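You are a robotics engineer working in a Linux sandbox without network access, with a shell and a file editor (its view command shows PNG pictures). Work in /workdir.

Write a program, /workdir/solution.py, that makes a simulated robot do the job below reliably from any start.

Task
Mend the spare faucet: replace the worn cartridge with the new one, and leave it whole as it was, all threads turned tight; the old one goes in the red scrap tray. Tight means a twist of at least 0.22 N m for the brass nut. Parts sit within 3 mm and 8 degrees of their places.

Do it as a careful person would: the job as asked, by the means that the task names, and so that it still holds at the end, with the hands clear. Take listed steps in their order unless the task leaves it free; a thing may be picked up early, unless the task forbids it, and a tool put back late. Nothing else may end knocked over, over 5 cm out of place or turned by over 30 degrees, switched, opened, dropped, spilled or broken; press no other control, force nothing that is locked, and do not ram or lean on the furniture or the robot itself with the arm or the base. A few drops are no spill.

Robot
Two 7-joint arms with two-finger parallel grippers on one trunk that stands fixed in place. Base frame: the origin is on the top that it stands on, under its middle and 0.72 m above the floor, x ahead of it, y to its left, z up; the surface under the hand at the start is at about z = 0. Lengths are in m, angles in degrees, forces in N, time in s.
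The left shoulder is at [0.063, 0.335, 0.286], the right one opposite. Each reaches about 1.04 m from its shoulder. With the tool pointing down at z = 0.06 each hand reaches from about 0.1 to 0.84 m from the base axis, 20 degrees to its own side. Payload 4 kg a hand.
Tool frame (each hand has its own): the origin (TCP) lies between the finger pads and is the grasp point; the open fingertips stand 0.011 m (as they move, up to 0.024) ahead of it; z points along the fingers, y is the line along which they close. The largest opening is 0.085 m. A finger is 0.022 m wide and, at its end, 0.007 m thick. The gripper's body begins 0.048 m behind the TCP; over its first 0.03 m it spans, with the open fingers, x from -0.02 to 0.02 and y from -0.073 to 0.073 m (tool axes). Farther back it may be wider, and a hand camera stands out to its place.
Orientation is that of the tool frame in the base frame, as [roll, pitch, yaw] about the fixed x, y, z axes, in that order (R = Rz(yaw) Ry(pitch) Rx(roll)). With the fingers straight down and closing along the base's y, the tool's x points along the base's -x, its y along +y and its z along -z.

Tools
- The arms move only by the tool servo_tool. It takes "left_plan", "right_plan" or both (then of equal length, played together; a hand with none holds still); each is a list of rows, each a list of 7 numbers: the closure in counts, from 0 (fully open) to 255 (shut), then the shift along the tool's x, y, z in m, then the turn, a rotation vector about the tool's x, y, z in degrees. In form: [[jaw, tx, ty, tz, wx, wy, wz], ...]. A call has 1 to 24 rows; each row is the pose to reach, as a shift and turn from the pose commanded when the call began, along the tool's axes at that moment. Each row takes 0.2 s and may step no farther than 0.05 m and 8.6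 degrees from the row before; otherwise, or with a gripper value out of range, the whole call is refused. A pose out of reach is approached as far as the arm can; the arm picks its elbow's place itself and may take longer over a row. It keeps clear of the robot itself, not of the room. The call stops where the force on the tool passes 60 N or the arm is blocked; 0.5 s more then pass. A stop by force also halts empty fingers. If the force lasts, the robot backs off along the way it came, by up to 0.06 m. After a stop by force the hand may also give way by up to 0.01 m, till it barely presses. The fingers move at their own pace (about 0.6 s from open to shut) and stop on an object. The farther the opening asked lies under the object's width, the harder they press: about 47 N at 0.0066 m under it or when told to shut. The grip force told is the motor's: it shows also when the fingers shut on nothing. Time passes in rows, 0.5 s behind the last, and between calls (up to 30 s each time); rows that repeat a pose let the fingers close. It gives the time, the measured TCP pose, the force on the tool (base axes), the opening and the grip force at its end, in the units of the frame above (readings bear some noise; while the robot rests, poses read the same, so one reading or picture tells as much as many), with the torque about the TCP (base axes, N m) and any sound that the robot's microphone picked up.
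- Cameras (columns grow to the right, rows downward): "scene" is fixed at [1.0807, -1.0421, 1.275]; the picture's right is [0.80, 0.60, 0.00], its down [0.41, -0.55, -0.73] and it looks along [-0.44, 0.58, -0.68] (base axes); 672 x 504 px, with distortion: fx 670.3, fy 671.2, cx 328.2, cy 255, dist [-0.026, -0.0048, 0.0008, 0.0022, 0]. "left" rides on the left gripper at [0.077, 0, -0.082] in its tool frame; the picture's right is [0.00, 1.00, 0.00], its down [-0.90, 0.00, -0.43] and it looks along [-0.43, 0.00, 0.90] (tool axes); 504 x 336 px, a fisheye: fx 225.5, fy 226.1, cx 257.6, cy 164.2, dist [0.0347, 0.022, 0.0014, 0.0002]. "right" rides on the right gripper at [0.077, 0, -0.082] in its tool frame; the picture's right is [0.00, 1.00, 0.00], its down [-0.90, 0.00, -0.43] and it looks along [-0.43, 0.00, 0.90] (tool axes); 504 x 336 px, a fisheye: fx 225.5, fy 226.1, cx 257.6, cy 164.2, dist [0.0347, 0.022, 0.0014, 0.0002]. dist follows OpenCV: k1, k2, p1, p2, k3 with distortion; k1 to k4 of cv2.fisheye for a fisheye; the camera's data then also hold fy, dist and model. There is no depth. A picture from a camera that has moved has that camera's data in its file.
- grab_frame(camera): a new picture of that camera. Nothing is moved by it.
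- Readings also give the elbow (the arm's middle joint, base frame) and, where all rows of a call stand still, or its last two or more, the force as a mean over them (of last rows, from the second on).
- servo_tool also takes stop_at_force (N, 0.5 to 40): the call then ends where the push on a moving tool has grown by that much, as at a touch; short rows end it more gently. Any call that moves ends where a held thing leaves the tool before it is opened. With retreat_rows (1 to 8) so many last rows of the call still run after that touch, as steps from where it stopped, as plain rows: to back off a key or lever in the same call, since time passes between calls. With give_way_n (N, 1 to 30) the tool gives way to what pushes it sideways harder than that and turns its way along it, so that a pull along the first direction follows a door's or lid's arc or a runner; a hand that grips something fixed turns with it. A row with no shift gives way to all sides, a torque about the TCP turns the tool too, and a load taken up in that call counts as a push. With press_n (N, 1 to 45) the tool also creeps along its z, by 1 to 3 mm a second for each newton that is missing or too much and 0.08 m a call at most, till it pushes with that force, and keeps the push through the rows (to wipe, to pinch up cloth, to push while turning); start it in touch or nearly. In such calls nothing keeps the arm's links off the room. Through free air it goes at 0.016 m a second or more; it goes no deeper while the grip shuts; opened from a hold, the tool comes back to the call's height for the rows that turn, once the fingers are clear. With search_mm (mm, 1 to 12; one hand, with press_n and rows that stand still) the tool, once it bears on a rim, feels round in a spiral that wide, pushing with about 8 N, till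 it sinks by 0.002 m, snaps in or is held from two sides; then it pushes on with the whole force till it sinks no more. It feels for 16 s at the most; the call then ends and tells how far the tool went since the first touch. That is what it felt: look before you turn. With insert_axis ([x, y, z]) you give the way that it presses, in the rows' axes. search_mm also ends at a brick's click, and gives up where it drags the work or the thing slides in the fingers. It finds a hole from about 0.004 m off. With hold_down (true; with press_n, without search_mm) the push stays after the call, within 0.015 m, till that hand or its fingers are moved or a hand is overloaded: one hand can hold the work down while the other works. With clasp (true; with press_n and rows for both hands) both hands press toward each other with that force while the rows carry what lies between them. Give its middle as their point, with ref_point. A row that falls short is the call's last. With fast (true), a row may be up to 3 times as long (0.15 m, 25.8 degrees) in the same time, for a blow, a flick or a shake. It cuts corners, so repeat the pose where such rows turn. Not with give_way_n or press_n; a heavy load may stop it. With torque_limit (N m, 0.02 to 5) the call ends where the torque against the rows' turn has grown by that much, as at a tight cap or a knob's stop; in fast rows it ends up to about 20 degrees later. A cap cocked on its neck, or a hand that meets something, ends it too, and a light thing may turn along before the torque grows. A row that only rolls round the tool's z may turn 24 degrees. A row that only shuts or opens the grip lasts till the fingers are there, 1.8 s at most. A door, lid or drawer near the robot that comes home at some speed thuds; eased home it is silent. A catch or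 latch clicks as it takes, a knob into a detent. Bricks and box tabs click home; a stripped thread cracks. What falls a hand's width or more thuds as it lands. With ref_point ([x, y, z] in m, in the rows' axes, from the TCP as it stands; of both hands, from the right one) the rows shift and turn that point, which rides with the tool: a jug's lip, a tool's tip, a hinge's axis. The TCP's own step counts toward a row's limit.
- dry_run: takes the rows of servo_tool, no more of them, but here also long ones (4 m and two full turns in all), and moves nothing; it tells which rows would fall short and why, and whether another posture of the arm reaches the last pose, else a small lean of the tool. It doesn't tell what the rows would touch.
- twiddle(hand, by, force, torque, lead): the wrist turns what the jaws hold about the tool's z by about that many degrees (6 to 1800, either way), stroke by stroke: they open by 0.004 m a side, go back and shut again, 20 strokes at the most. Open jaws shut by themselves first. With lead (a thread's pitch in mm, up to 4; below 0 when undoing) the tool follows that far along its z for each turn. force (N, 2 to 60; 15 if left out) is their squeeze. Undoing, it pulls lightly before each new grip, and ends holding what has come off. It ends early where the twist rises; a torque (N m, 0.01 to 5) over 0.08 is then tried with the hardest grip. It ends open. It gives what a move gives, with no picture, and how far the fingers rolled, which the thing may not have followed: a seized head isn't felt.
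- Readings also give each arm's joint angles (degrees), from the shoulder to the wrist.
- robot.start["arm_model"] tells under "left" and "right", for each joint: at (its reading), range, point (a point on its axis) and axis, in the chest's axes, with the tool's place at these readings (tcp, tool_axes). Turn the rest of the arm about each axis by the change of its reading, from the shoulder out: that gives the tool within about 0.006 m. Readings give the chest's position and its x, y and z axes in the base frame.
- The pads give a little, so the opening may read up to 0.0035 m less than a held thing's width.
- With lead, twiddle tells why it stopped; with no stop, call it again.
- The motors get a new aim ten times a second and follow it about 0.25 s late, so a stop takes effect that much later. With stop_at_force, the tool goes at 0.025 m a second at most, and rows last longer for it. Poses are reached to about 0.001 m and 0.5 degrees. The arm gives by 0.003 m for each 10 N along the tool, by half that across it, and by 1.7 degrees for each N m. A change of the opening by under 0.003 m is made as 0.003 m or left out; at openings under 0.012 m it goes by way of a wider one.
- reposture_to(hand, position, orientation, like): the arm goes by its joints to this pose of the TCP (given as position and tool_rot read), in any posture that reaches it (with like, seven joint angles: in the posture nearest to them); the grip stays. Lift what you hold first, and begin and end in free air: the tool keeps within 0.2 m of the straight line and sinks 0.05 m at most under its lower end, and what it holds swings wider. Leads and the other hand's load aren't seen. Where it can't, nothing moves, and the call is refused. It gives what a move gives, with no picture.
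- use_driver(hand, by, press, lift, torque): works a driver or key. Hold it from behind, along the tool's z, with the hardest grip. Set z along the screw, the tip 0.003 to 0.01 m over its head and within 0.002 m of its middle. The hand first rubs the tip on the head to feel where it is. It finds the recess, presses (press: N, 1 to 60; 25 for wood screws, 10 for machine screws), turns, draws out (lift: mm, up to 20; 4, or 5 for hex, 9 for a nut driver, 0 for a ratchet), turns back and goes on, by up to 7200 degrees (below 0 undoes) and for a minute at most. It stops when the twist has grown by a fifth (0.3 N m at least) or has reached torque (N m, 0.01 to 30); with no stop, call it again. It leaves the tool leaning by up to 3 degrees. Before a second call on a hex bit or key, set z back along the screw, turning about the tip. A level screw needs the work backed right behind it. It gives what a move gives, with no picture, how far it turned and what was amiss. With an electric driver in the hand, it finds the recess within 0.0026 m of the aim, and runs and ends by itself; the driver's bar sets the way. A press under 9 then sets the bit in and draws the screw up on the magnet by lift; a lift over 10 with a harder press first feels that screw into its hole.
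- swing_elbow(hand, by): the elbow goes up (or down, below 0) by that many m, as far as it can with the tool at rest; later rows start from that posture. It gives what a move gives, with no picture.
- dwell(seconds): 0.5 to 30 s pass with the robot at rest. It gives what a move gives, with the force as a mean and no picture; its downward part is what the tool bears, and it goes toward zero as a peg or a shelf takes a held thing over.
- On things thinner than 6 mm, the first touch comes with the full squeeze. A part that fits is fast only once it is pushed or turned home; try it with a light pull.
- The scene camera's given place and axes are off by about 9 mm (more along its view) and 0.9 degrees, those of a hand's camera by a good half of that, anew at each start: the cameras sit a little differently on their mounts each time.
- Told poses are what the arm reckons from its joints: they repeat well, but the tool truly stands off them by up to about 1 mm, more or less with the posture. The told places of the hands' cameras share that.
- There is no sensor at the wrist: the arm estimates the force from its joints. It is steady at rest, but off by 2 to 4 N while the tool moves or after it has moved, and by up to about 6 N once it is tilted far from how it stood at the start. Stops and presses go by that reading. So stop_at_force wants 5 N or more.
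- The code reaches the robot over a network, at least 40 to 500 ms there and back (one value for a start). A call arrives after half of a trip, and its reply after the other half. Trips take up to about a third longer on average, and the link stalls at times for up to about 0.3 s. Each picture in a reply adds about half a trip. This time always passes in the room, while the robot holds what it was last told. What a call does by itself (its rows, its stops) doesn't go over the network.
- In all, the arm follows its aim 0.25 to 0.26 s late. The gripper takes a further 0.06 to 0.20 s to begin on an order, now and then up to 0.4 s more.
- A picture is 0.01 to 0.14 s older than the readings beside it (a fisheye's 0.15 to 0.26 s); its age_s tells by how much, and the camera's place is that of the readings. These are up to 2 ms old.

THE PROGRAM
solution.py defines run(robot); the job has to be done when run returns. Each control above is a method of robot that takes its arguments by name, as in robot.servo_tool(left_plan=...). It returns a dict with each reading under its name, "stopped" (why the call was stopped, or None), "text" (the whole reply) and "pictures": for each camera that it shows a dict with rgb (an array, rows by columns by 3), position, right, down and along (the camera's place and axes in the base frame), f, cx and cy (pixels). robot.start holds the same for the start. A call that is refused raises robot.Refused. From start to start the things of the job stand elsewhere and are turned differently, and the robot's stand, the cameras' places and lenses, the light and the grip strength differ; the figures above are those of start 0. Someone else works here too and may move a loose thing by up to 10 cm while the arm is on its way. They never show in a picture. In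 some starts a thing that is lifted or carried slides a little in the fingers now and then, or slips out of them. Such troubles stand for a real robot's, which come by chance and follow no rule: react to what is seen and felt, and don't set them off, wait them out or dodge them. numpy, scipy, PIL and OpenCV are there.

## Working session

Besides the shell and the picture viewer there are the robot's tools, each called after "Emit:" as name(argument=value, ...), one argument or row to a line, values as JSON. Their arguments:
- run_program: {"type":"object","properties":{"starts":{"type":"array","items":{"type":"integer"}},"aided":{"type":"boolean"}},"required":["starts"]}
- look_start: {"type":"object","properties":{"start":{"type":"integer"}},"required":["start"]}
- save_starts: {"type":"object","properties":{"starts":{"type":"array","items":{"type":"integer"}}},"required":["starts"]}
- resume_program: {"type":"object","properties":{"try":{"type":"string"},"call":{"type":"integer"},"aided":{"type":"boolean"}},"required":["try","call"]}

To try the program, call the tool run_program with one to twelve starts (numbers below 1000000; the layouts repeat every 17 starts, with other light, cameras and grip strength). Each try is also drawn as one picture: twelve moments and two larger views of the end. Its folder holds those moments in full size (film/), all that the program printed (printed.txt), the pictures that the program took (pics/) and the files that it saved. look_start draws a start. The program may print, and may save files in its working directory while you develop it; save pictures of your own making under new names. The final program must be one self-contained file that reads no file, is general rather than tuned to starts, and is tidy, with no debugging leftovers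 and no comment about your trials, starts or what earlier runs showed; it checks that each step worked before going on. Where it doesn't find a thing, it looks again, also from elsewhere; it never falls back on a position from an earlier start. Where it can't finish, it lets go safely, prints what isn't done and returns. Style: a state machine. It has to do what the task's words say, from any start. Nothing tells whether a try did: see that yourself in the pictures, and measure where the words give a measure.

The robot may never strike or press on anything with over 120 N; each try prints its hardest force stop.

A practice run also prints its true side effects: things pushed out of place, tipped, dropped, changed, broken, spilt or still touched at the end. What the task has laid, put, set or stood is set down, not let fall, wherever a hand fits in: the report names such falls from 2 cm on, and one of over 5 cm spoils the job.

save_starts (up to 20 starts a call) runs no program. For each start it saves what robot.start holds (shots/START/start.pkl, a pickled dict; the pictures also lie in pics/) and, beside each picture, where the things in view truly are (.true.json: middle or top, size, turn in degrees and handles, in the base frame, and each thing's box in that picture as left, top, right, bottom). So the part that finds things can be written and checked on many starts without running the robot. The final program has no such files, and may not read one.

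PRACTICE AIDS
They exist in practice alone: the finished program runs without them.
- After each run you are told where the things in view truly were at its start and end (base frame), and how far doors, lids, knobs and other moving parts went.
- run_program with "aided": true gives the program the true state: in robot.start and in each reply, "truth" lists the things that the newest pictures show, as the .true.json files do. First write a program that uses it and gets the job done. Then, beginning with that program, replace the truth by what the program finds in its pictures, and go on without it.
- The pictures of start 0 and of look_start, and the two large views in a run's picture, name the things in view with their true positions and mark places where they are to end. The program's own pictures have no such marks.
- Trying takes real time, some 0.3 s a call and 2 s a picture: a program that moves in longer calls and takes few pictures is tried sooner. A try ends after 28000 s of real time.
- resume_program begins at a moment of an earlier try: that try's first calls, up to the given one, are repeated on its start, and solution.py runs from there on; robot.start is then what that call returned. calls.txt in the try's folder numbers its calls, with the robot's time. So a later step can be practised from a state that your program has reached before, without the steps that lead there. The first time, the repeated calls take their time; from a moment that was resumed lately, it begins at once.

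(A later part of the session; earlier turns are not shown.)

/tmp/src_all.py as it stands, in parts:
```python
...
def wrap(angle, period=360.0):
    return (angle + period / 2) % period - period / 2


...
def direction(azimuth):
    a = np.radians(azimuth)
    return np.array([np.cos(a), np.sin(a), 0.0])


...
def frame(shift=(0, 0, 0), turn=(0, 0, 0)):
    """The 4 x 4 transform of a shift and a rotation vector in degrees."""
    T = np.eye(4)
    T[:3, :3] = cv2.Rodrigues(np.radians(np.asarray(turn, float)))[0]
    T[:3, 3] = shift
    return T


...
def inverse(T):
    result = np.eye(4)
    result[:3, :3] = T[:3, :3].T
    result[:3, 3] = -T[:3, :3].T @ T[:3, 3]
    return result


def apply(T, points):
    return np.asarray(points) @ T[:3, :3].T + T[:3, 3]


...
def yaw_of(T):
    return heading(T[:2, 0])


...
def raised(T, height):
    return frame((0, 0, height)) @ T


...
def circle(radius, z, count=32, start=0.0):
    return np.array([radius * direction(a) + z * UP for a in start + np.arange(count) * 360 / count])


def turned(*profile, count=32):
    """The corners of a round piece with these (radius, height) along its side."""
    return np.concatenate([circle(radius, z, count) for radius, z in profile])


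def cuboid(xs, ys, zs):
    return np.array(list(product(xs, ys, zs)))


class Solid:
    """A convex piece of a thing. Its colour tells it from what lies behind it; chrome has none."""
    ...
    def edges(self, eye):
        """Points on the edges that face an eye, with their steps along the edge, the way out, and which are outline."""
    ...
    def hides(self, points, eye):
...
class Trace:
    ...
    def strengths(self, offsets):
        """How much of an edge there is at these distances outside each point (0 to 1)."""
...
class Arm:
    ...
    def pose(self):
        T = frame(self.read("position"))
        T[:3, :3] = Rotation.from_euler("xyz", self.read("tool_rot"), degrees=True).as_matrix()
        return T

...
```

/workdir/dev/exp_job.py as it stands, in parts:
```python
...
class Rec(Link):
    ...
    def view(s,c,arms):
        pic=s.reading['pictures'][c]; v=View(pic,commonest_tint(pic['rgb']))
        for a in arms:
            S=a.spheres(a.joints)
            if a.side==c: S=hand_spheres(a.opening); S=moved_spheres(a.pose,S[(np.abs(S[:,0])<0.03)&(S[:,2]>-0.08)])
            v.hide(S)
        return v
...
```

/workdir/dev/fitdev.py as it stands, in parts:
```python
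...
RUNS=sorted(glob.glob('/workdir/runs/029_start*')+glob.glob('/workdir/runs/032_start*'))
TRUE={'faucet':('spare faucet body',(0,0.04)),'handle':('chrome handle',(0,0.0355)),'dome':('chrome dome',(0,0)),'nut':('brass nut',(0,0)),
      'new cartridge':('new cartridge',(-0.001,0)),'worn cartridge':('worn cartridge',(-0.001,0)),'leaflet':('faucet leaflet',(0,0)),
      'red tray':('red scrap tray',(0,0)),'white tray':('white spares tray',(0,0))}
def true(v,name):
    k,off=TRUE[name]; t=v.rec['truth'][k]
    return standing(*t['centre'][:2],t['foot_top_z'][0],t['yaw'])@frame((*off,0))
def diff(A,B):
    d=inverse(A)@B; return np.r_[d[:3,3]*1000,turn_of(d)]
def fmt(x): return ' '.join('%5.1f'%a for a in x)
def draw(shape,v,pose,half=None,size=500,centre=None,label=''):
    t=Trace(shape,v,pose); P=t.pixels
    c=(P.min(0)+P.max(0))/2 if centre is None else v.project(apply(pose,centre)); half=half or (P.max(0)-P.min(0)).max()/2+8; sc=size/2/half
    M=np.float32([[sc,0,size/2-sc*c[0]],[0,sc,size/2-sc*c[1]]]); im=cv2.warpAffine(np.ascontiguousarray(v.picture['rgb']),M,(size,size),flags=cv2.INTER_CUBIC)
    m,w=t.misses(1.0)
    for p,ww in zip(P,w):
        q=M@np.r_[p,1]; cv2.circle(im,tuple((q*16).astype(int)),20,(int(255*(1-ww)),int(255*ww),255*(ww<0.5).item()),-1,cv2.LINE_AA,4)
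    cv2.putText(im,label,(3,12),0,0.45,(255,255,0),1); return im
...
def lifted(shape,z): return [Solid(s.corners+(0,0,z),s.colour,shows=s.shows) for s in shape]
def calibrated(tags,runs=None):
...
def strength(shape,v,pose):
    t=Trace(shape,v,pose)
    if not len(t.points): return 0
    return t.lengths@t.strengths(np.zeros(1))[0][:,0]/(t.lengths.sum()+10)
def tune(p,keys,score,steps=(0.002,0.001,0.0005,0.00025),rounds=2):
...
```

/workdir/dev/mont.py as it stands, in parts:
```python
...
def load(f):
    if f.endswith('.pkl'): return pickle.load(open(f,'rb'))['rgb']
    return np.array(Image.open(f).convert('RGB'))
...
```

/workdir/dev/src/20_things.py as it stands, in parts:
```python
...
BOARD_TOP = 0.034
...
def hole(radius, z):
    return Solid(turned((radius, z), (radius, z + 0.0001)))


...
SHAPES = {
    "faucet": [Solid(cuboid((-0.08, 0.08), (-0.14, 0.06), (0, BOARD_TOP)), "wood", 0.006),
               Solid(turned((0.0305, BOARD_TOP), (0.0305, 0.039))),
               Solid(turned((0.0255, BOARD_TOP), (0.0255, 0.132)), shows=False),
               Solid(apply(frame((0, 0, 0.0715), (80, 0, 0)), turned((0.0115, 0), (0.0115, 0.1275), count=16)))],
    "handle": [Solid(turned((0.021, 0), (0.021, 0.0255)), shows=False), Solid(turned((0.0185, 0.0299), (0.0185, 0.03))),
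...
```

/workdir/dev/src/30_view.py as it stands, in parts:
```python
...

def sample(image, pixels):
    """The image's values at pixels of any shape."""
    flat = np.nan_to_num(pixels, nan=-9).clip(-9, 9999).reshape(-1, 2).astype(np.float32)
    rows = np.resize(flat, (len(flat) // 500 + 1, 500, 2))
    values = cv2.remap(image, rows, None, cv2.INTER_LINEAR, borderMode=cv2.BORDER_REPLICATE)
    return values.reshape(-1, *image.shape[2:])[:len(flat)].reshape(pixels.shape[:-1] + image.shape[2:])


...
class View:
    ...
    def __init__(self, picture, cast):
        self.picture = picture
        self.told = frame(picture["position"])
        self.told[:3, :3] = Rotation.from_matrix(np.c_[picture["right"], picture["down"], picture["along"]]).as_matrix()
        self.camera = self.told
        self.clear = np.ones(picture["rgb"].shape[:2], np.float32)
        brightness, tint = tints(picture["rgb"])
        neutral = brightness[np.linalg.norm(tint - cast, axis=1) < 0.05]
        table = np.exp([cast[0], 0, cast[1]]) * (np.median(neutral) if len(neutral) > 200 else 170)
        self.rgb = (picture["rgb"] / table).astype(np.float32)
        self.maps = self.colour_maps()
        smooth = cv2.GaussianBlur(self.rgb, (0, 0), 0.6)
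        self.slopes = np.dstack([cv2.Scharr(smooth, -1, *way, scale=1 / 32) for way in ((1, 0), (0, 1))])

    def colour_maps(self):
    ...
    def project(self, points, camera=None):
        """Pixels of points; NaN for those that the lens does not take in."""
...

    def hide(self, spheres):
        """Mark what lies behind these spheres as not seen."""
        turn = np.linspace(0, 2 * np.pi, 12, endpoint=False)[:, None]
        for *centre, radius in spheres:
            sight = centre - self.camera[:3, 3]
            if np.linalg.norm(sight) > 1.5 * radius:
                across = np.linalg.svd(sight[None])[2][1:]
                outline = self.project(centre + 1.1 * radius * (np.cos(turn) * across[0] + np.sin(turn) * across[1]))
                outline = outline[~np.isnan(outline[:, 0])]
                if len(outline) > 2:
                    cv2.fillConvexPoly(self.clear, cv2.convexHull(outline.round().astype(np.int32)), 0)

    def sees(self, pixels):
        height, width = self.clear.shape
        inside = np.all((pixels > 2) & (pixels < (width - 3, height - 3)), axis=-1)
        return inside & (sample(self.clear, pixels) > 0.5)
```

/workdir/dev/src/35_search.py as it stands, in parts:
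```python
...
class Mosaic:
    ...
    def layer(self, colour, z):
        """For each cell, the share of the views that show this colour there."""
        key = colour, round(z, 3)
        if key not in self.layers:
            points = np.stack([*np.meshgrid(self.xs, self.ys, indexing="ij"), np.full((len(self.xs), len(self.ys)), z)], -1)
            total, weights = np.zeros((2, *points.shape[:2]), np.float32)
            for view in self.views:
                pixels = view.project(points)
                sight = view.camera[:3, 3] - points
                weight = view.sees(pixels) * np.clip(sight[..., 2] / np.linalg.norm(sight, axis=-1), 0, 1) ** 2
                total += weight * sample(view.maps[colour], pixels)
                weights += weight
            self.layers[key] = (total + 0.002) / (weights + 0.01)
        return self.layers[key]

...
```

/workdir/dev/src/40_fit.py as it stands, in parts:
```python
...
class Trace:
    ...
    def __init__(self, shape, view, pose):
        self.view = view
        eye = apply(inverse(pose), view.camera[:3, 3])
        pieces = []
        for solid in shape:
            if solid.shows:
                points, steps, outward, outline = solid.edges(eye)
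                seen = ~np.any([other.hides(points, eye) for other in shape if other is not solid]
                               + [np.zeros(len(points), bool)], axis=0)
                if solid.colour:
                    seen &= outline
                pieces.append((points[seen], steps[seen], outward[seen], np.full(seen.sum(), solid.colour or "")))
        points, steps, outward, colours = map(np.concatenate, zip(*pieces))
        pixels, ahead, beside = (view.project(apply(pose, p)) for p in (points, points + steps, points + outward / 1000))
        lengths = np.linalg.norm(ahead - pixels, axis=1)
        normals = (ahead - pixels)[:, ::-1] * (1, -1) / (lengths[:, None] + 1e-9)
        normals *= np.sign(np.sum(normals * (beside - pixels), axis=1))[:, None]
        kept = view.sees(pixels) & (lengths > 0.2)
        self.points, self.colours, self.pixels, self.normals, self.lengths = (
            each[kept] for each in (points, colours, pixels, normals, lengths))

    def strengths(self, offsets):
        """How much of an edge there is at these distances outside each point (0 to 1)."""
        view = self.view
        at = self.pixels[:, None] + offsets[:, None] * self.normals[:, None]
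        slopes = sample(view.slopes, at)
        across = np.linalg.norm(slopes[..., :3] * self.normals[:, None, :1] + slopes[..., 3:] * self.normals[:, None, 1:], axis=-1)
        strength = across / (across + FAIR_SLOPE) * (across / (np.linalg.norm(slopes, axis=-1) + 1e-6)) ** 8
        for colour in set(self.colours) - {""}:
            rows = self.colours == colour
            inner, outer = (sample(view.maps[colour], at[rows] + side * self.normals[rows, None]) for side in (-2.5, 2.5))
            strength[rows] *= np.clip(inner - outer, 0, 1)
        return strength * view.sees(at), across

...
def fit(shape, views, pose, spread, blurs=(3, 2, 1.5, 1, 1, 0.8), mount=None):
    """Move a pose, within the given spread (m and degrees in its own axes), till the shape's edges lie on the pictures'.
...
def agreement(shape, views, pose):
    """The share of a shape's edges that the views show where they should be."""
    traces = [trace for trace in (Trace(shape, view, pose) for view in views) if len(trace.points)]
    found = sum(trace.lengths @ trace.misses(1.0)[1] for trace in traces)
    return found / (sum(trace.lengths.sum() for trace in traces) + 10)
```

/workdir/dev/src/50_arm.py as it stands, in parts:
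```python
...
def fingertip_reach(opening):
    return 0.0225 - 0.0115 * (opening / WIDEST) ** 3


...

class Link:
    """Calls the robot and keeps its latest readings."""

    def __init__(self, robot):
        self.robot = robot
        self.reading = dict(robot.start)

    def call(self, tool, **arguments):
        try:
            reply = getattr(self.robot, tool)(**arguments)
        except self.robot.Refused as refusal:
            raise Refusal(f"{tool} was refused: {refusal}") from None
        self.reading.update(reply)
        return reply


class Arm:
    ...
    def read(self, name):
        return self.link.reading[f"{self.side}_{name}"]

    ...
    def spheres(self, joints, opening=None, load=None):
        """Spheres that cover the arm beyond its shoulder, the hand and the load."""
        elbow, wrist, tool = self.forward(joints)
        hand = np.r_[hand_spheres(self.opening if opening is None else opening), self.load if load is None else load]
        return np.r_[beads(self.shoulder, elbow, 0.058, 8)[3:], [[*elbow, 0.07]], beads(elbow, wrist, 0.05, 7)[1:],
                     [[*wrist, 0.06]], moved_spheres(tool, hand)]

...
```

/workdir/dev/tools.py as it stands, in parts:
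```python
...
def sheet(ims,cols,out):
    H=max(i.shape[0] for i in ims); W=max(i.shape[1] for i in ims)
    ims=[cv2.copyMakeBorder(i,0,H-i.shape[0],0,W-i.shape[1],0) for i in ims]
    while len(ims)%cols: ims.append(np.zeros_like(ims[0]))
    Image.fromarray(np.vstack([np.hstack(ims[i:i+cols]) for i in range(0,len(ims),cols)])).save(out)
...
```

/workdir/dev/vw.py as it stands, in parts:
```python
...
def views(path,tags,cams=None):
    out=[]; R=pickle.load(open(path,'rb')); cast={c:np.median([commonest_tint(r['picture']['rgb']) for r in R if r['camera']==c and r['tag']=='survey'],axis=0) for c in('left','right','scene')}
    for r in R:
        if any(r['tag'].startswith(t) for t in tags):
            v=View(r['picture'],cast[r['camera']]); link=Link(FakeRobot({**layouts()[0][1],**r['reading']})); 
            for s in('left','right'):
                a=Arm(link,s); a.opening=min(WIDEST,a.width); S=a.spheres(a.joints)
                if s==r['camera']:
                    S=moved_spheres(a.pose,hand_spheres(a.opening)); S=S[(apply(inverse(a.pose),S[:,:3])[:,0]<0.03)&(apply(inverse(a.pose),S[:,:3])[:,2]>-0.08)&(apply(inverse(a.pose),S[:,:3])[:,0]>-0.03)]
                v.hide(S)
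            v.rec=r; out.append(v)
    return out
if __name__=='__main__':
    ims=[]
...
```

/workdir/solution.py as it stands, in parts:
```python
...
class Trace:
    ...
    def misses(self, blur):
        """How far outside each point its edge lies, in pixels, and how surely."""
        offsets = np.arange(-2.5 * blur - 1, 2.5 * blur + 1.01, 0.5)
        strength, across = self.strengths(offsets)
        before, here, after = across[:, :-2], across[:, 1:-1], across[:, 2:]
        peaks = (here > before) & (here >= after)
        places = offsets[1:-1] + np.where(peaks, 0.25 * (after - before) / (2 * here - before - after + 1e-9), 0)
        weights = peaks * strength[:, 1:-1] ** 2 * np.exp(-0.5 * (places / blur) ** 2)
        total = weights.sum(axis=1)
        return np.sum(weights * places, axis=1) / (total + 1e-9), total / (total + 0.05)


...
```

```bash
cd /workdir && cat > /tmp/t4.py <<'E'
import sys; sys.path.insert(0,'/workdir/dev')
from fitdev import *
whole=SHAPES['faucet']+lifted(SHAPES['dome'],0.132)+lifted(SHAPES['handle'],0.156)
for run in RUNS[:5]:
    V=calibrated(('study faucet',),[run])[:4]
    P=fit(whole,V,true(V[0],'faucet'),(0.01,0.01,0,0,0,5))
    print(run[-3:],' | '.join(fmt(diff(P,fit(SHAPES['faucet'],[v],P,(0.003,0.003,0,0,0,2)))[[0,1,5]]) for v in V))
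rim=[Solid(turned((0.0255,0.1319),(0.0255,0.132))),hole(0.0203,0.132)]
worn=lifted(SHAPES['worn cartridge'][1:3],0.088)
for run in RUNS:
    V=calibrated(('pre worn','fitted new'),[run]); out=[]
    for v in V:
        P=fit(SHAPES['faucet'],[v],true(v,'faucet'),(0.003,0.003,0,0,0,2))
        occ=[Solid(s.corners,shows=False) for s in worn]
        Q=fit(rim+occ,[v],P,(0.002,0.002,0,0,0,0),(1.5,1,1,0.8)); W=fit(worn,[v],P,(0.002,0.002,0,0,0,0),(1.5,1,1,0.8))
        out.append(fmt((v.tool[:3,:3].T@(Q-P)[:3,3])[:2]*1000)+' /'+fmt((v.tool[:3,:3].T@(W-P)[:3,3])[:2]*1000))
    if out: print(run[-3:],' | '.join(out))
E
python3 /tmp/t4.py
```

```text
119  -0.3   0.4   0.1 |  -0.3  -0.4   0.4 |  -0.3  -0.1   0.2 |  -0.3   0.2  -0.0
120  -0.2   0.1   0.1 |   0.1  -0.2   0.0 |  -0.4   0.1   0.1 |  -0.2  -0.6  -0.2
123  -0.0   0.1   0.1 |   0.1   0.4   0.0 |   0.4   0.2  -0.1 |  -0.0   0.1  -0.1
136  -0.2  -0.1   0.0 |  -0.1   0.4   0.3 |  -0.0   0.0  -0.2 |   0.3  -0.5  -0.0
138   0.0   0.2   0.2 |  -0.2  -0.5  -0.2 |  -0.3  -0.1   0.2 |  -0.2   0.1   0.1
120   0.1   0.3 /  0.7   0.4 |  -1.3   0.3 / -0.5  -0.9
123  -0.3   0.7 / -0.1   0.2 |  -1.0   0.4 / -0.8  -0.3
138  -0.2  -0.2 / -0.0  -0.0 |  -1.3  -0.5 / -0.6  -1.4
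142   0.1   0.1 /  0.1   0.2 |  -0.8   0.2 / -0.9  -0.7
143  -0.5  -0.0 / -0.2  -0.1 |  -1.0   0.1 / -0.7  -0.4
145  -0.1  -0.0 / -0.2   0.2 |  -0.9   0.0 / -0.8  -0.9
```

```bash
cd /workdir && python3 - <<'E'
s=open('dev/src/30_view.py').read()
a=s.index('    def hide(self, spheres):'); b=s.index('    def sees(self')
s=s[:a]+'''    def hide(self, bodies):
        """Mark as not seen what lies behind these convex bodies, each given by its corners."""
        for corners in bodies:
            pixels = self.project(corners)
            pixels = pixels[~np.isnan(pixels[:, 0])]
            if len(pixels) > 2:
                cv2.fillConvexPoly(self.clear, cv2.convexHull(pixels.round().astype(np.int32)), 0)

'''+s[b:]
s=s.replace('''        self.clear = np.ones(picture["rgb"].shape[:2], np.float32)
''','''        self.clear = np.ones(picture["rgb"].shape[:2], np.float32)
''')
open('dev/src/30_view.py','w').write(s)
s=open('dev/src/50_arm.py').read()
s=s.replace('''

class Link:''','''

def finger_corners(opening):
    """The fingers as their own camera sees them: convex bodies in the tool frame."""
    half, tip = opening / 2, fingertip_reach(opening)
    pad = cuboid((-0.012, 0.012), (half - 0.0008, half + 0.009), (tip - 0.04, tip + 0.001))
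    knuckle = np.r_[cuboid((-0.014, 0.014), (half + 0.002, half + 0.019), (tip - 0.018, tip - 0.04)),
                    cuboid((-0.02, 0.02), (half / 2 - 0.002, half + 0.02), (tip - 0.058,)),
                    cuboid((-0.02, 0.02), (0.004, 0.08), (-0.056,))]
    palm = cuboid((-0.03, 0.024), (-0.05, 0.05), (-0.049, -0.055))
    return [palm] + [body * (1, side, 1) for body in (pad, knuckle) for side in (1, -1)]


def sphere_corners(spheres):
    ball = turned((0, -1.05), (0.75, -0.75), (1.08, 0), (0.75, 0.75), (0, 1.05), count=8)
    return [centre + radius * ball for centre, radius in zip(spheres[:, :3], spheres[:, 3])]


class Link:''')
open('dev/src/50_arm.py','w').write(s)
s=open('dev/vw.py').read()
a=s.index("                if s==r['camera']:"); b=s.index("            v.rec=r")
s=s[:a]+'''                if s==r['camera']:
                    f='/tmp/mount_%s.pkl'%path.split('/')[-2][-3:]
                    if os.path.exists(f): v.camera=v.told@pickle.load(open(f,'rb'))
                    v.hide([apply(a.pose,c) for c in finger_corners(a.opening)]); v.camera=v.told
                else: v.hide(sphere_corners(S))
'''+s[b:]
open('dev/vw.py','w').write(s)
E
cat > /tmp/t5.py <<'E'
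import sys; sys.path.insert(0,'/workdir/dev')
from fitdev import *
V=calibrated(('held','pre handle'),[RUNS[4]]); ims=[]
for v in [V[i] for i in (0,1,3,5,7,9)]:
    im=v.picture['rgb'].copy(); c,_=cv2.findContours((v.clear<0.5).astype(np.uint8),cv2.RETR_LIST,cv2.CHAIN_APPROX_NONE); cv2.drawContours(im,c,-1,(0,255,0),1); ims.append(im)
sheet(ims,3,'/tmp/a.png')
E
python3 /tmp/t5.py
```

```text
(no output)
```

View /tmp/a.png

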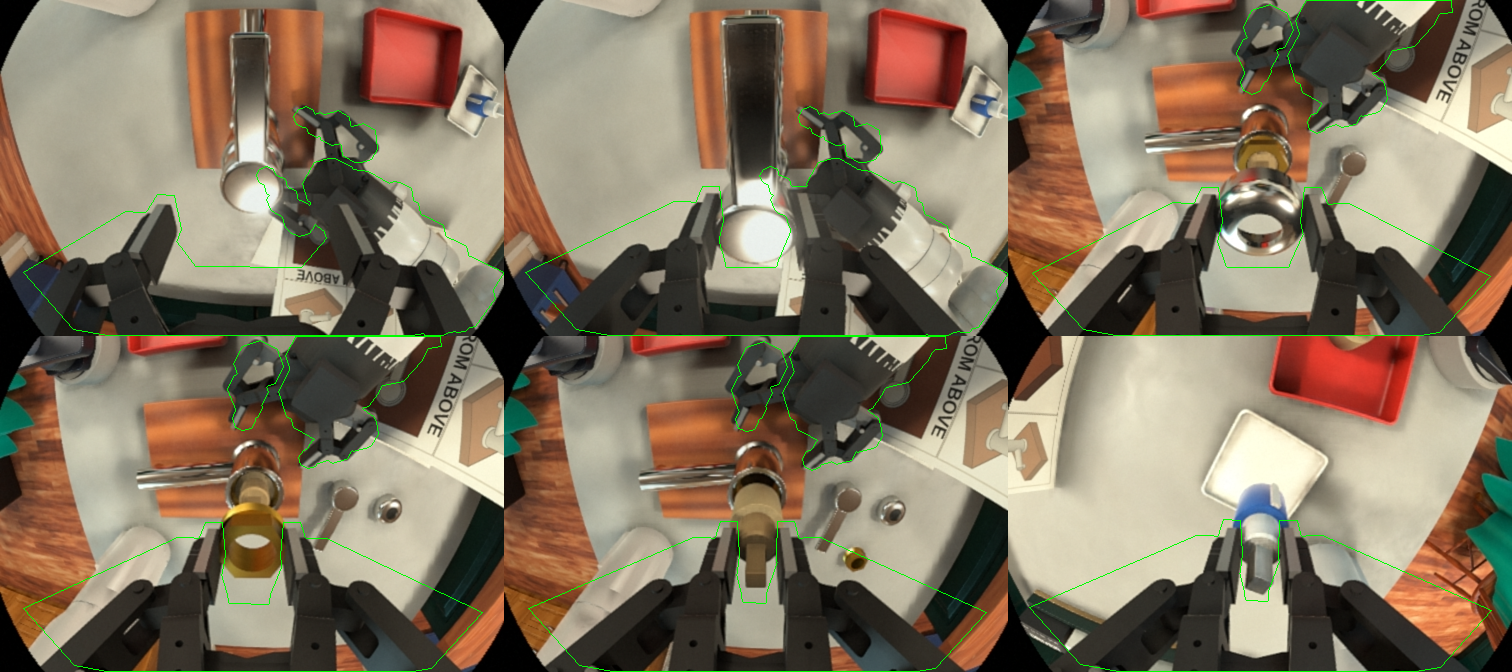

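```bash
cd /workdir && python3 - <<'E'
s=open('dev/src/30_view.py').read()
a=s.index('    def hide(self, bodies):')
s=s[:a]+'''    def distance(self, points):
        return np.linalg.norm(points - self.camera[:3, 3], axis=-1)

    def hide(self, bodies):
        """Mark as not seen what lies behind these convex bodies, each given by its corners."""
        for corners in sorted(bodies, key=lambda corners: -self.distance(corners).min()):
            pixels = self.project(corners)
            pixels = pixels[~np.isnan(pixels[:, 0])]
            if len(pixels) > 2:
                cover = np.full_like(self.depth, 9)
                cv2.fillConvexPoly(cover, cv2.convexHull(pixels.round().astype(np.int32)), self.distance(corners).min())
                self.depth = np.minimum(self.depth, cover)

    def sees(self, pixels, distance):
        """Whether what is this far off at these pixels is in the picture and not hidden."""
        height, width = self.depth.shape
        inside = np.all((pixels > 2) & (pixels < (width - 3, height - 3)), axis=-1)
        return inside & (sample(self.depth, pixels, cv2.INTER_NEAREST) > distance)
'''
s=s.replace("sorted(bodies, key=lambda corners: -self.distance(corners).min())","bodies")
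s=s.replace('self.clear = np.ones(picture["rgb"].shape[:2], np.float32)','self.depth = np.full(picture["rgb"].shape[:2], 9, np.float32)')
s=s.replace("def sample(image, pixels):","def sample(image, pixels, method=cv2.INTER_LINEAR):").replace("rows, None, cv2.INTER_LINEAR,","rows, None, method,")
open('dev/src/30_view.py','w').write(s)
s=open('dev/src/35_search.py').read()
s=s.replace('''                sight = view.camera[:3, 3] - points
                weight = view.sees(pixels) * np.clip(sight[..., 2] / np.linalg.norm(sight, axis=-1), 0, 1) ** 2
''','''                distance = view.distance(points)
                weight = view.sees(pixels, distance) * np.clip((view.camera[2, 3] - z) / distance, 0, 1) ** 2
''')
open('dev/src/35_search.py','w').write(s)
s=open('dev/src/40_fit.py').read()
s=s.replace('''        kept = view.sees(pixels) & (lengths > 0.2)
        self.points, self.colours, self.pixels, self.normals, self.lengths = (
            each[kept] for each in (points, colours, pixels, normals, lengths))
''','''        distances = np.linalg.norm(points - eye, axis=1)
        kept = view.sees(pixels, distances) & (lengths > 0.2)
        self.points, self.colours, self.pixels, self.normals, self.lengths, self.distances = (
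            each[kept] for each in (points, colours, pixels, normals, lengths, distances))
''').replace("view.sees(at), across","view.sees(at, self.distances[:, None]), across")
open('dev/src/40_fit.py','w').write(s)
s=open('dev/src/50_arm.py').read()
a=s.index("    knuckle = np.r_["); b=s.index("def sphere_corners")
s=s[:a]+'''    knuckle = np.r_[cuboid((-0.014, 0.014), (half + 0.003, half + 0.019), (tip - 0.018, tip - 0.04)),
                    cuboid((-0.02, 0.02), (half + 0.002, half + 0.02), (tip - 0.048,))]
    link = np.r_[cuboid((-0.02, 0.02), (half + 0.002, half + 0.03), (tip - 0.046,)),
                 cuboid((-0.02, 0.02), (0.006, 0.085), (-0.058,))]
    palm = cuboid((-0.03, 0.024), (-0.05, 0.05), (-0.05, -0.058))
    return [palm] + [body * (1, side, 1) for body in (pad, knuckle, link) for side in (1, -1)]


'''+s[b:]
open('dev/src/50_arm.py','w').write(s)
E
cat > /tmp/t5.py <<'E'
import sys; sys.path.insert(0,'/workdir/dev')
from fitdev import *
ims=[]
for name in ('handle','dome','nut','worn cartridge','new cartridge'):
    V=calibrated(('held '+name,)); rows=[]
    for v in V:
        if v.rec['reading'][v.rec['camera']+'_grip_width']<0.02 or TRUE[name][0] not in v.rec['fresh']: continue
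        T=true(v,name); S=[Solid(s.corners if 0 else apply(inverse(v.tool)@T,s.corners),s.colour,shows=s.shows) for s in SHAPES[name]]
        P=fit(S,[v],v.tool,(0.002,0.002,0.002,0,1.5,3 if name!='dome' else 0)); d=diff(v.tool,P)
        y=(inverse(v.tool)@P@inverse(v.tool)@T)[1,3]*1000
        rows.append(np.r_[d[[0,2,4,5]],y,agreement(S,[v],P)])
        if len(rows) in(2,8,11,12): ims.append(draw(S,v,P,size=300,label=v.run+v.tag))
    rows=np.array(rows); print(name,len(rows),'x z pitch yaw yabs agree: mean',rows.mean(0).round(2),'sd',rows.std(0).round(2),'min agree %.2f'%rows[:,-1].min())
sheet(ims,5,'/tmp/a.png')
E
python3 /tmp/t5.py
```

```text
handle 32 x z pitch yaw yabs agree: mean [-1.21  0.78 -1.29 -0.37  0.09  0.8 ] sd [1.38 1.69 1.43 1.59 0.64 0.04] min agree 0.69
dome 30 x z pitch yaw yabs agree: mean [ 1.03 -3.91  1.91 -0.    0.01  0.74] sd [1.39 1.81 2.95 0.   0.66 0.1 ] min agree 0.46
nut 26 x z pitch yaw yabs agree: mean [-0.66 -1.53 -1.12 -0.05  0.14  0.62] sd [1.65 0.53 3.36 1.51 0.49 0.05] min agree 0.48
worn cartridge 12 x z pitch yaw yabs agree: mean [-0.49 -1.76  0.28  0.46  0.07  0.64] sd [1.63 1.53 1.27 1.3  0.54 0.03] min agree 0.58
new cartridge 12 x z pitch yaw yabs agree: mean [-3.26  0.15  2.25  0.16  0.06  0.64] sd [0.93 0.86 1.48 1.41 0.65 0.04] min agree 0.57
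```

View /tmp/a.png

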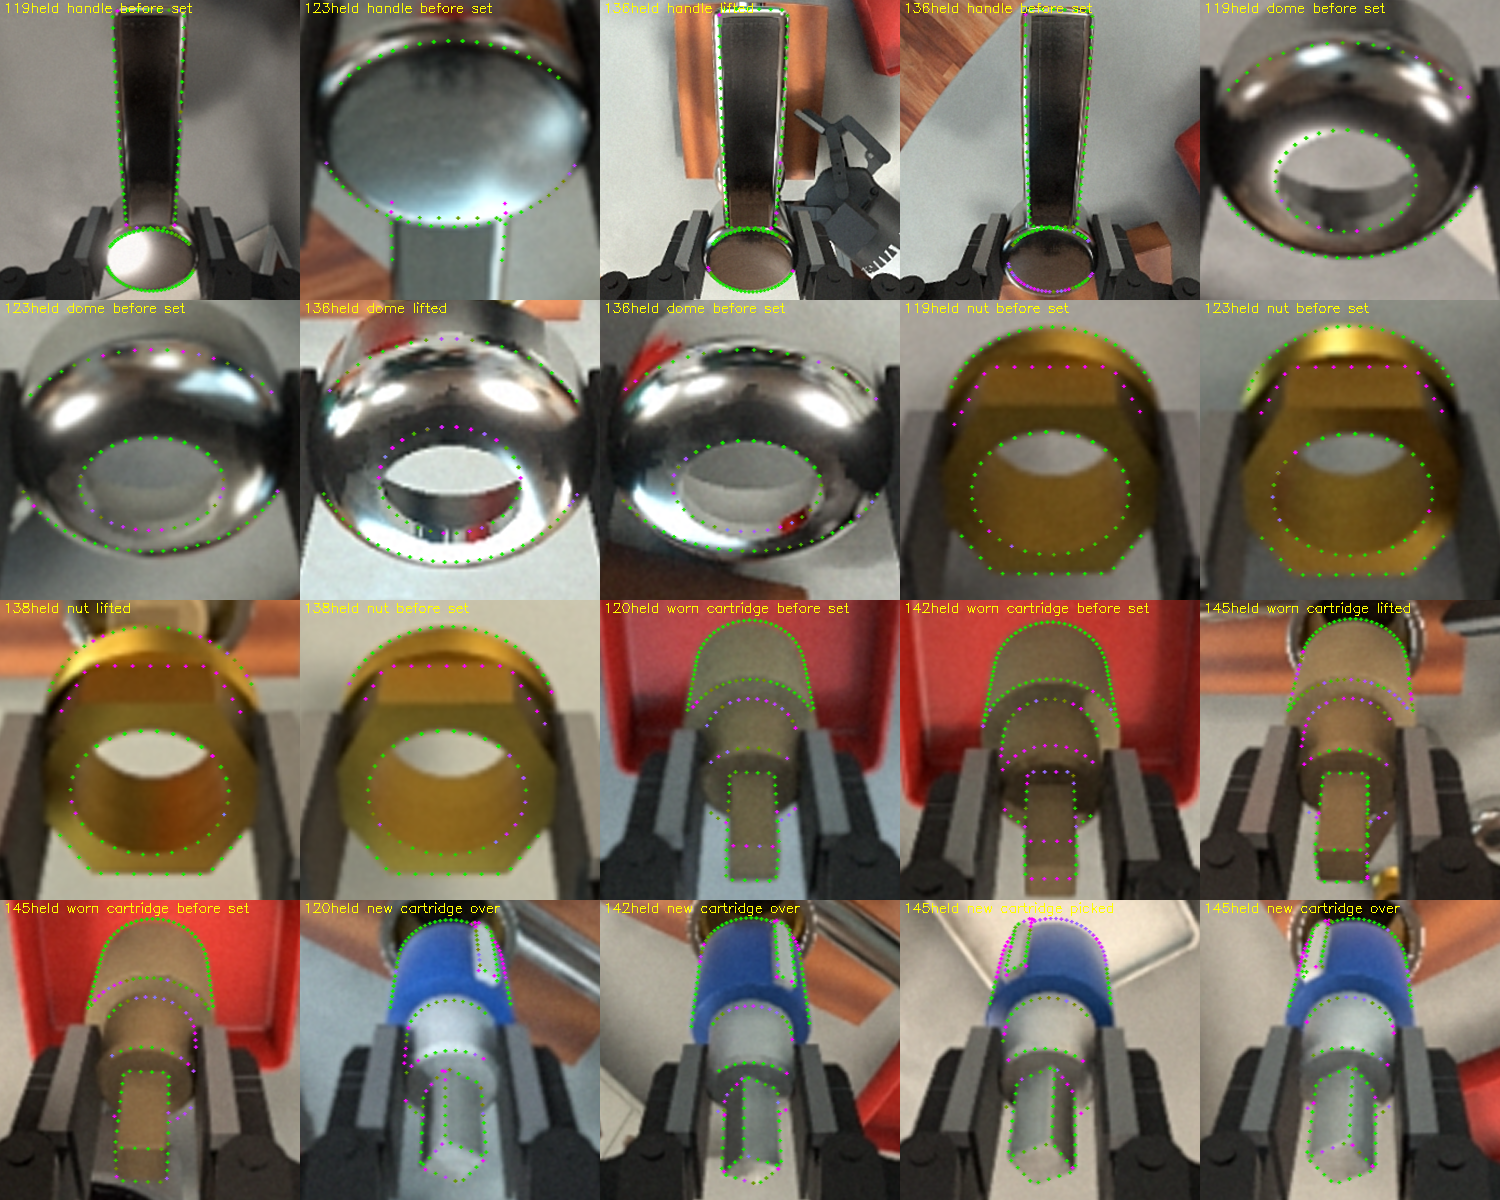

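```bash
cd /workdir && cat > dev/src/40_fit.py <<'E'


# ---------------------------------------------------------------- fitting a shape to the edges in pictures

FAIR_SLOPE = 0.05
MOUNT_SPREAD = np.array([0.004, 0.004, 0.007, 0.4, 0.4, 0.4])
FROM_NEAR = (3, 2, 1.5, 1, 1, 0.8)
FROM_AFAR = (9, 7, 5, 4) + FROM_NEAR


def doubled(normals):
    """Directions with their angle doubled, so that opposite ones are alike."""
    x, y = normals.T
    return np.c_[x * x - y * y, 2 * x * y]


class Trace:
    """The edges of a shape that one view should show; the points are in the shape's frame."""

    def __init__(self, shape, view, pose):
        self.view = view
        eye = apply(inverse(pose), view.camera[:3, 3])
        pieces = []
        for solid in (solid for solid in shape if solid.shows):
            points, steps, outward, outline = solid.edges(eye)
            seen = outline if solid.colour else np.ones(len(points), bool)
            for other in (other for other in shape if other is not solid):
                seen = seen & ~other.hides(points, eye)
            pieces.append((points[seen], steps[seen], outward[seen], np.full(seen.sum(), solid.colour or "")))
        points, steps, outward, colours = map(np.concatenate, zip(*pieces))
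        pixels, ahead, beside = view.project(apply(pose, [points, points + steps, points + outward / 1000]))
        lengths = np.linalg.norm(ahead - pixels, axis=1)
        normals = (ahead - pixels)[:, ::-1] * (1, -1) / (lengths[:, None] + 1e-9)
        normals *= np.sign(np.sum(normals * (beside - pixels), axis=1))[:, None]
        distances = np.linalg.norm(points - eye, axis=1)
        kept = view.sees(pixels, distances) & (lengths > 0.2) & np.isfinite(normals[:, 0])
        self.points, self.colours, self.pixels, self.normals, self.lengths, self.distances = (
            each[kept] for each in (points, colours, pixels, normals, lengths, distances))

    def profiles(self, offsets):
        """At these distances outside each point: the picture's slope, and how much of an edge that is (0 to 1)."""
        view, normals = self.view, self.normals[:, None]
        at = self.pixels[:, None] + offsets[:, None] * normals
        slopes = sample(view.slopes, at)
        across = np.linalg.norm(slopes[..., :3] * normals[..., :1] + slopes[..., 3:] * normals[..., 1:], axis=-1)
        strength = across / (across + FAIR_SLOPE) * (across / (np.linalg.norm(slopes, axis=-1) + 1e-6)) ** 8
        for colour in set(self.colours) - {""}:
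            rows = self.colours == colour
            inner, outer = (sample(view.maps[colour], at[rows] + side * normals[rows]) for side in (-2.5, 2.5))
            strength[rows] *= np.clip(inner - outer, 0, 1)
        return across, strength * view.sees(at, self.distances[:, None])

    def misses(self, blur):
        """How far outside each point its edge lies, in pixels, and how surely."""
        offsets = np.arange(-2.5 * blur - 1, 2.5 * blur + 1.01, 0.5)
        across, strength = self.profiles(offsets)
        before, here, after = across[:, :-2], across[:, 1:-1], across[:, 2:]
        peaks = (here > before) & (here >= after)
        places = offsets[1:-1] + 0.25 * peaks * (after - before) / np.maximum(2 * here - before - after, 1e-9)
        weights = peaks * strength[:, 1:-1] ** 2 * np.exp(-0.5 * (places / blur) ** 2)
        total = weights.sum(axis=1)
        return np.sum(weights * places, axis=1) / (total + 1e-9), total / (total + 0.05)


def nudged(pose, change):
    """A pose shifted along the base's axes, and turned about them through its own origin."""
    return frame(pose[:3, 3] + change[:3], change[3:]) @ frame(-pose[:3, 3]) @ pose


def fit(shape, views, pose, spread, blurs=FROM_NEAR, calibrate=False):
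    """Move a pose, by about the spread (m and degrees), till the shape's edges lie on those in the views.

    With calibrate, the views' camera is moved on its mount as well.
    """
    spread = np.r_[spread, MOUNT_SPREAD * calibrate]
    units = np.diag(spread)[spread > 0]
    state = np.zeros(len(units))

    def placed(view, values):
        change = values @ units
        return nudged(pose, change[:6]), view.told @ frame(change[6:9], change[9:]) if calibrate else view.camera

    def outward(trace, values):
        T, camera = placed(trace.view, values)
        return np.sum((trace.view.project(apply(T, trace.points), camera) - trace.pixels) * trace.normals, axis=1)

    for blur in blurs:
        stiffness, pull = np.eye(len(units)), -state
        for view in views:
            trace = Trace(shape, view, placed(view, state)[0])
            misses, sureness = trace.misses(blur)
            slopes = np.nan_to_num([outward(trace, state + step) * 100 for step in np.eye(len(units)) / 100])
            weights = sureness * trace.lengths / blur ** 2
            stiffness += slopes * weights @ slopes.T
            pull = pull + slopes @ (weights * (misses + outward(trace, state) * -1))
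        state = state + np.linalg.solve(stiffness, pull)
        for view in views:
            view.camera = placed(view, state)[1]
    return nudged(pose, (state @ units)[:6])


def agreement(shape, view, pose):
    """The share of a shape's edges that a view shows where they should be, taken in the direction where it is least."""
    trace = Trace(shape, view, pose)
    across = trace.lengths * (circle(1, 0, 12)[:6, :2] @ trace.normals.T) ** 2
    return float(np.min(across @ trace.misses(1.0)[1] / (across.sum(axis=1) + 5)))


def scan(shape, view, pose, shifts):
    """For each shift of a pose, how well the shape's edges line up with the lines in a view."""
    trace = Trace(shape, view, frame(shifts.mean(axis=0)) @ pose)
    picks = np.searchsorted(np.cumsum(trace.lengths), np.arange(0.5, 40) / 40 * trace.lengths.sum())
    if trace.lengths.sum() < 40:
        return np.zeros(len(shifts))
    points = apply(pose, trace.points[picks]) + shifts[:, None]
    pixels = view.project(points)
    likeness = np.sum(sample(view.lines, pixels) * doubled(trace.normals[picks]), axis=-1)
    return np.mean(likeness * view.sees(pixels, view.distance(points)), axis=1)
E
python3 - <<'E'
s=open('dev/src/40_fit.py').read()
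s=s.replace("(misses + outward(trace, state) * -1)","(misses - outward(trace, state))")
open('dev/src/40_fit.py','w').write(s)
s=open('dev/src/30_view.py').read()
s=s.replace('''        smooth = cv2.GaussianBlur(self.rgb, (0, 0), 0.6)
        self.slopes = np.dstack([cv2.Scharr(smooth, -1, *way, scale=1 / 32) for way in ((1, 0), (0, 1))])
''','''        self.slopes, self.lines = self.edge_maps()

    def edge_maps(self):
        """The slopes of the colours, and the lines that they form as directions with their angle doubled."""
        smooth = cv2.GaussianBlur(self.rgb, (0, 0), 0.6)
        x, y = (cv2.Scharr(smooth, -1, *way, scale=1 / 32) for way in ((1, 0), (0, 1)))
        tensor = np.dstack([np.sum(each, axis=2) for each in (x * x - y * y, 2 * x * y, x * x + y * y)])
        tensor = cv2.GaussianBlur(tensor / (tensor[..., 2:] + 0.003), (0, 0), 1.3)
        return np.dstack([x, y]), tensor[..., :2] / (tensor[..., 2:] + 0.25)
''')
open('dev/src/30_view.py','w').write(s)
s=open('dev/fitdev.py').read()
s=s.replace("t.strengths(np.zeros(1))[0]","t.profiles(np.zeros(1))[1]")
open('dev/fitdev.py','w').write(s)
E
cat > /tmp/t5.py <<'E'
import sys; sys.path.insert(0,'/workdir/dev')
from fitdev import *
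for name in ('handle','dome','nut','worn cartridge','new cartridge'):
    S=SHAPES[name]
    V=calibrated(('held '+name,)); rows=[]
    for v in V:
        if v.rec['reading'][v.rec['camera']+'_grip_width']<0.02 or TRUE[name][0] not in v.rec['fresh']: continue
        T=true(v,name); T=frame(-v.tool[:3,1]*(inverse(v.tool)@T)[1,3])@T
        best=max((fit(S,[v],raised(T,d),(0.0004,0.0004,0.003,0,0,2),(1.5,1,0.8)) for d in np.arange(-0.008,0.009,0.002)),key=lambda P:agreement(S,v,P))
        rows.append(((best-T)[2,3]*1000,agreement(S,v,best),agreement(S,v,raised(best,0.006))))
    rows=np.array(rows); print('held',name,len(rows),'dz agree off6: mean',rows.mean(0).round(2),'sd',rows.std(0).round(2),'min',rows.min(0).round(2),'max',rows.max(0).round(2))
    V=[v for v in calibrated(('parked '+name,'pre '+name,'study '+name)) if TRUE[name][0] in v.rec['fresh'] and true(v,name)[2,3]<0.02]; rows=[]
    for v in V:
        T=true(v,name); P=fit(S,[v],T,(0.003,0.003,0,0,0,5)); 
        rows.append((*(v.tool[:3,:3].T@(P-T)[:3,3])[:2]*1000,wrap(yaw_of(P)-yaw_of(T)),agreement(S,v,P),max(agreement(S,v,fit(S,[v],frame(0.03*direction(a))@T,(0.003,0.003,0,0,0,5))) for a in range(0,360,90))))
    rows=np.array(rows); print('table',name,len(rows),'x y yaw agree off30: mean',rows.mean(0).round(2),'sd',rows.std(0).round(2),'min %.2f'%rows[:,3].min(),'max off %.2f'%rows[:,4].max())
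E
python3 /tmp/t5.py
```

```text
held handle 32 dz agree off6: mean [0.34 0.74 0.24] sd [1.3  0.07 0.09] min [-1.8   0.61  0.05] max [4.13 0.85 0.39]
table handle 15 x y yaw agree off30: mean [-0.22  0.26 -0.05  0.76  0.19] sd [0.77 0.82 0.94 0.05 0.05] min 0.66 max off 0.27
held dome 30 dz agree off6: mean [2.78 0.73 0.23] sd [0.74 0.05 0.04] min [1.49 0.58 0.15] max [4.54 0.81 0.29]
table dome 15 x y yaw agree off30: mean [-1.4  -0.03  0.02  0.72  0.13] sd [0.83 0.64 2.4  0.05 0.03] min 0.64 max off 0.17
held nut 26 dz agree off6: mean [1.67 0.59 0.12] sd [0.37 0.05 0.01] min [0.88 0.5  0.1 ] max [2.41 0.67 0.16]
table nut 13 x y yaw agree off30: mean [-1.34 -0.12  0.13  0.72  0.06] sd [0.69 0.79 0.61 0.01 0.01] min 0.71 max off 0.08
held worn cartridge 12 dz agree off6: mean [2.94 0.6  0.23] sd [2.38 0.05 0.04] min [-1.31  0.48  0.16] max [8.01 0.66 0.31]
table worn cartridge 6 x y yaw agree off30: mean [-0.29 -0.03 -0.35  0.69  0.15] sd [0.66 0.55 1.06 0.03 0.03] min 0.65 max off 0.20
held new cartridge 12 dz agree off6: mean [2.7  0.59 0.23] sd [1.05 0.05 0.05] min [1.75 0.47 0.15] max [5.66 0.66 0.33]
table new cartridge 14 x y yaw agree off30: mean [-0.66  0.05 -0.84  0.5   0.15] sd [0.68 0.76 2.27 0.08 0.04] min 0.33 max off 0.21
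```

```bash
cd /workdir && cat > /tmp/t6.py <<'E'
import sys; sys.path.insert(0,'/workdir/dev')
from fitdev import *
D={}
for run in RUNS:
    D[run]=(views(run+'/recs.pkl',('study faucet',))[:4],calibrated(('parked nut','pre nut','parked dome','pre dome','held nut','held new','pre new'),[run]))
for e in (0,0.0003,0.0006):
    B=[Solid(cuboid((-0.08+e,0.08-e),(-0.14+e,0.06-e),(0,BOARD_TOP)),'wood',0.006)]; res={}; hub=[]
    for run,(V,W) in D.items():
        for v in V: v.camera=v.told
        P=fit(B,V,true(V[0],'faucet'),(0.01,0.01,0,0,0,5),FROM_AFAR,True); M=inverse(V[0].told)@V[0].camera
        hub.append(fit(SHAPES['handle'][1:2],V,raised(P,0.156),(0.002,0.002,0.003,0,0,0))[2,3]-0.156)
        for v in W:
            v.camera=v.told@M; name=[n for n in('nut','dome','new cartridge') if n in v.tag][0]
            if TRUE[name][0] not in v.rec['fresh']: continue
            T=true(v,name)
            if T[2,3]>0.02 and 'held' not in v.tag: continue
            Q=fit(SHAPES[name],[v],T,(0.003,0.003,0,0,0,3)); Z=fit(SHAPES[name],[v],Q,(0.004,0.004,0.006,0,0,3))
            res.setdefault(name+(' held' if 'held' in v.tag else ''),[]).append(((v.tool[:3,:3].T@(Q-T)[:3,3])[0]*1000,(Z-T)[2,3]*1000))
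    print(e,'hub dz %.1f+-%.1f'%(np.mean(hub)*1000,np.std(hub)*1000),{k:np.mean(x,0).round(1).tolist() for k,x in res.items()})
E
python3 /tmp/t6.py
```

```text
0 hub dz -0.3+-0.7 {'dome': [-1.4, -4.3], 'nut held': [-2.2, 1.3], 'nut': [-1.3, -0.4], 'new cartridge': [-0.7, 1.1], 'new cartridge held': [-2.5, 1.9]}
0.0003 hub dz -0.7+-0.8 {'dome': [-1.2, -5.3], 'nut held': [-1.8, 0.3], 'nut': [-1.2, -1.4], 'new cartridge': [-0.6, 0.2], 'new cartridge held': [-2.3, 1.0]}
0.0006 hub dz -1.0+-0.8 {'dome': [-1.0, -6.3], 'nut held': [-1.5, -0.7], 'nut': [-1.1, -2.3], 'new cartridge': [-0.5, -0.7], 'new cartridge held': [-1.9, 0.1]}
```

```bash
cd /workdir && cat > /tmp/t6.py <<'E'
import sys; sys.path.insert(0,'/workdir/dev')
from fitdev import *
D={}
for run in RUNS:
    D[run]=(views(run+'/recs.pkl',('study faucet',))[:4],calibrated(('parked nut','pre nut','held nut','held new','pre new'),[run]))
def board(e,r): return Solid(np.r_[cuboid((-0.08+e,0.08-e),(-0.14+e,0.06-e),(0,BOARD_TOP-r)),cuboid((-0.08+e+r+1e-5,0.08-e-r-1e-5),(-0.14+e+r,0.06-e-r),(BOARD_TOP,))] if r else cuboid((-0.08+e,0.08-e),(-0.14+e,0.06-e),(0,BOARD_TOP)),'wood',0.006)
for e,r,dz in ((0,0,0),(0,0,-0.002),(0,0,-0.004),(0,0.002,-0.002),(0,0.004,-0.002),(-0.0005,0.004,-0.002)):
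    B=[board(e,r)]+lifted(SHAPES['handle'][:2],0.156+dz)+[Solid(s.corners,shows=False) for s in SHAPES['faucet'][1:]+lifted(SHAPES['handle'][2:],0.156)]; res={}; ms=[]; ag=[]
    for run,(V,W) in D.items():
        for v in V: v.camera=v.told
        P=fit(B[:1],V,true(V[0],'faucet'),(0.01,0.01,0,0,0,5),FROM_AFAR,True)
        P=fit(B,V,P,(0.01,0.01,0,0,0,5),FROM_NEAR+(0.8,),True); M=inverse(V[0].told)@V[0].camera; ms.append(diff(np.eye(4),M))
        t=[Trace(B[:1],v,P) for v in V]; ag.append(np.mean([np.sqrt(np.average(x.misses(1)[0]**2,weights=x.misses(1)[1])) for x in t]))
        for v in W:
            v.camera=v.told@M; name=[n for n in('nut','dome','new cartridge') if n in v.tag][0]
            if TRUE[name][0] not in v.rec['fresh']: continue
            T=true(v,name)
            if T[2,3]>0.02 and 'held' not in v.tag: continue
            Q=fit(SHAPES[name],[v],T,(0.003,0.003,0,0,0,3)); Z=fit(SHAPES[name],[v],Q,(0.004,0.004,0.006,0,0,3))
            res.setdefault(name[:3]+(' held' if 'held' in v.tag else ''),[]).append(((v.tool[:3,:3].T@(Q-T)[:3,3])[0]*1000,(Z-T)[2,3]*1000))
    print(e,r,dz,'rms %.3f'%np.mean(ag),'mount',np.mean(ms,0).round(2)[1:4],{k:np.mean(x,0).round(1).tolist() for k,x in res.items()})
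E
python3 /tmp/t6.py
```

```text
0 0 0 rms 0.340 mount [ 1.05 -0.15  0.03] {'nut held': [-2.8, 1.1], 'nut': [-1.8, -0.5], 'new': [-1.1, 0.9], 'new held': [-2.7, 1.6]}
0 0 -0.002 rms 0.329 mount [-0.06 -0.27 -0.16] {'nut held': [-1.9, 1.0], 'nut': [-1.2, -0.6], 'new': [-0.5, 0.5], 'new held': [-2.1, 1.3]}
0 0 -0.004 rms 0.317 mount [-1.11 -0.39 -0.34] {'nut held': [-1.1, 0.9], 'nut': [-0.6, -0.7], 'new': [-0.1, 0.1], 'new held': [-1.5, 1.4]}
0 0.002 -0.002 rms 0.328 mount [0.92 1.73 0.15] {'nut held': [-1.8, -0.8], 'nut': [-1.2, -2.4], 'new': [-0.6, -0.9], 'new held': [-1.8, -0.2]}
0 0.004 -0.002 rms 0.338 mount [1.89 3.75 0.46] {'nut held': [-1.6, -2.7], 'nut': [-1.3, -4.2], 'new': [-0.8, -2.4], 'new held': [-1.6, -1.5]}
-0.0005 0.004 -0.002 rms 0.332 mount [1.43 2.01 0.33] {'nut held': [-1.9, -1.1], 'nut': [-1.1, -2.6], 'new': [-0.6, -1.0], 'new held': [-2.0, -0.1]}
```

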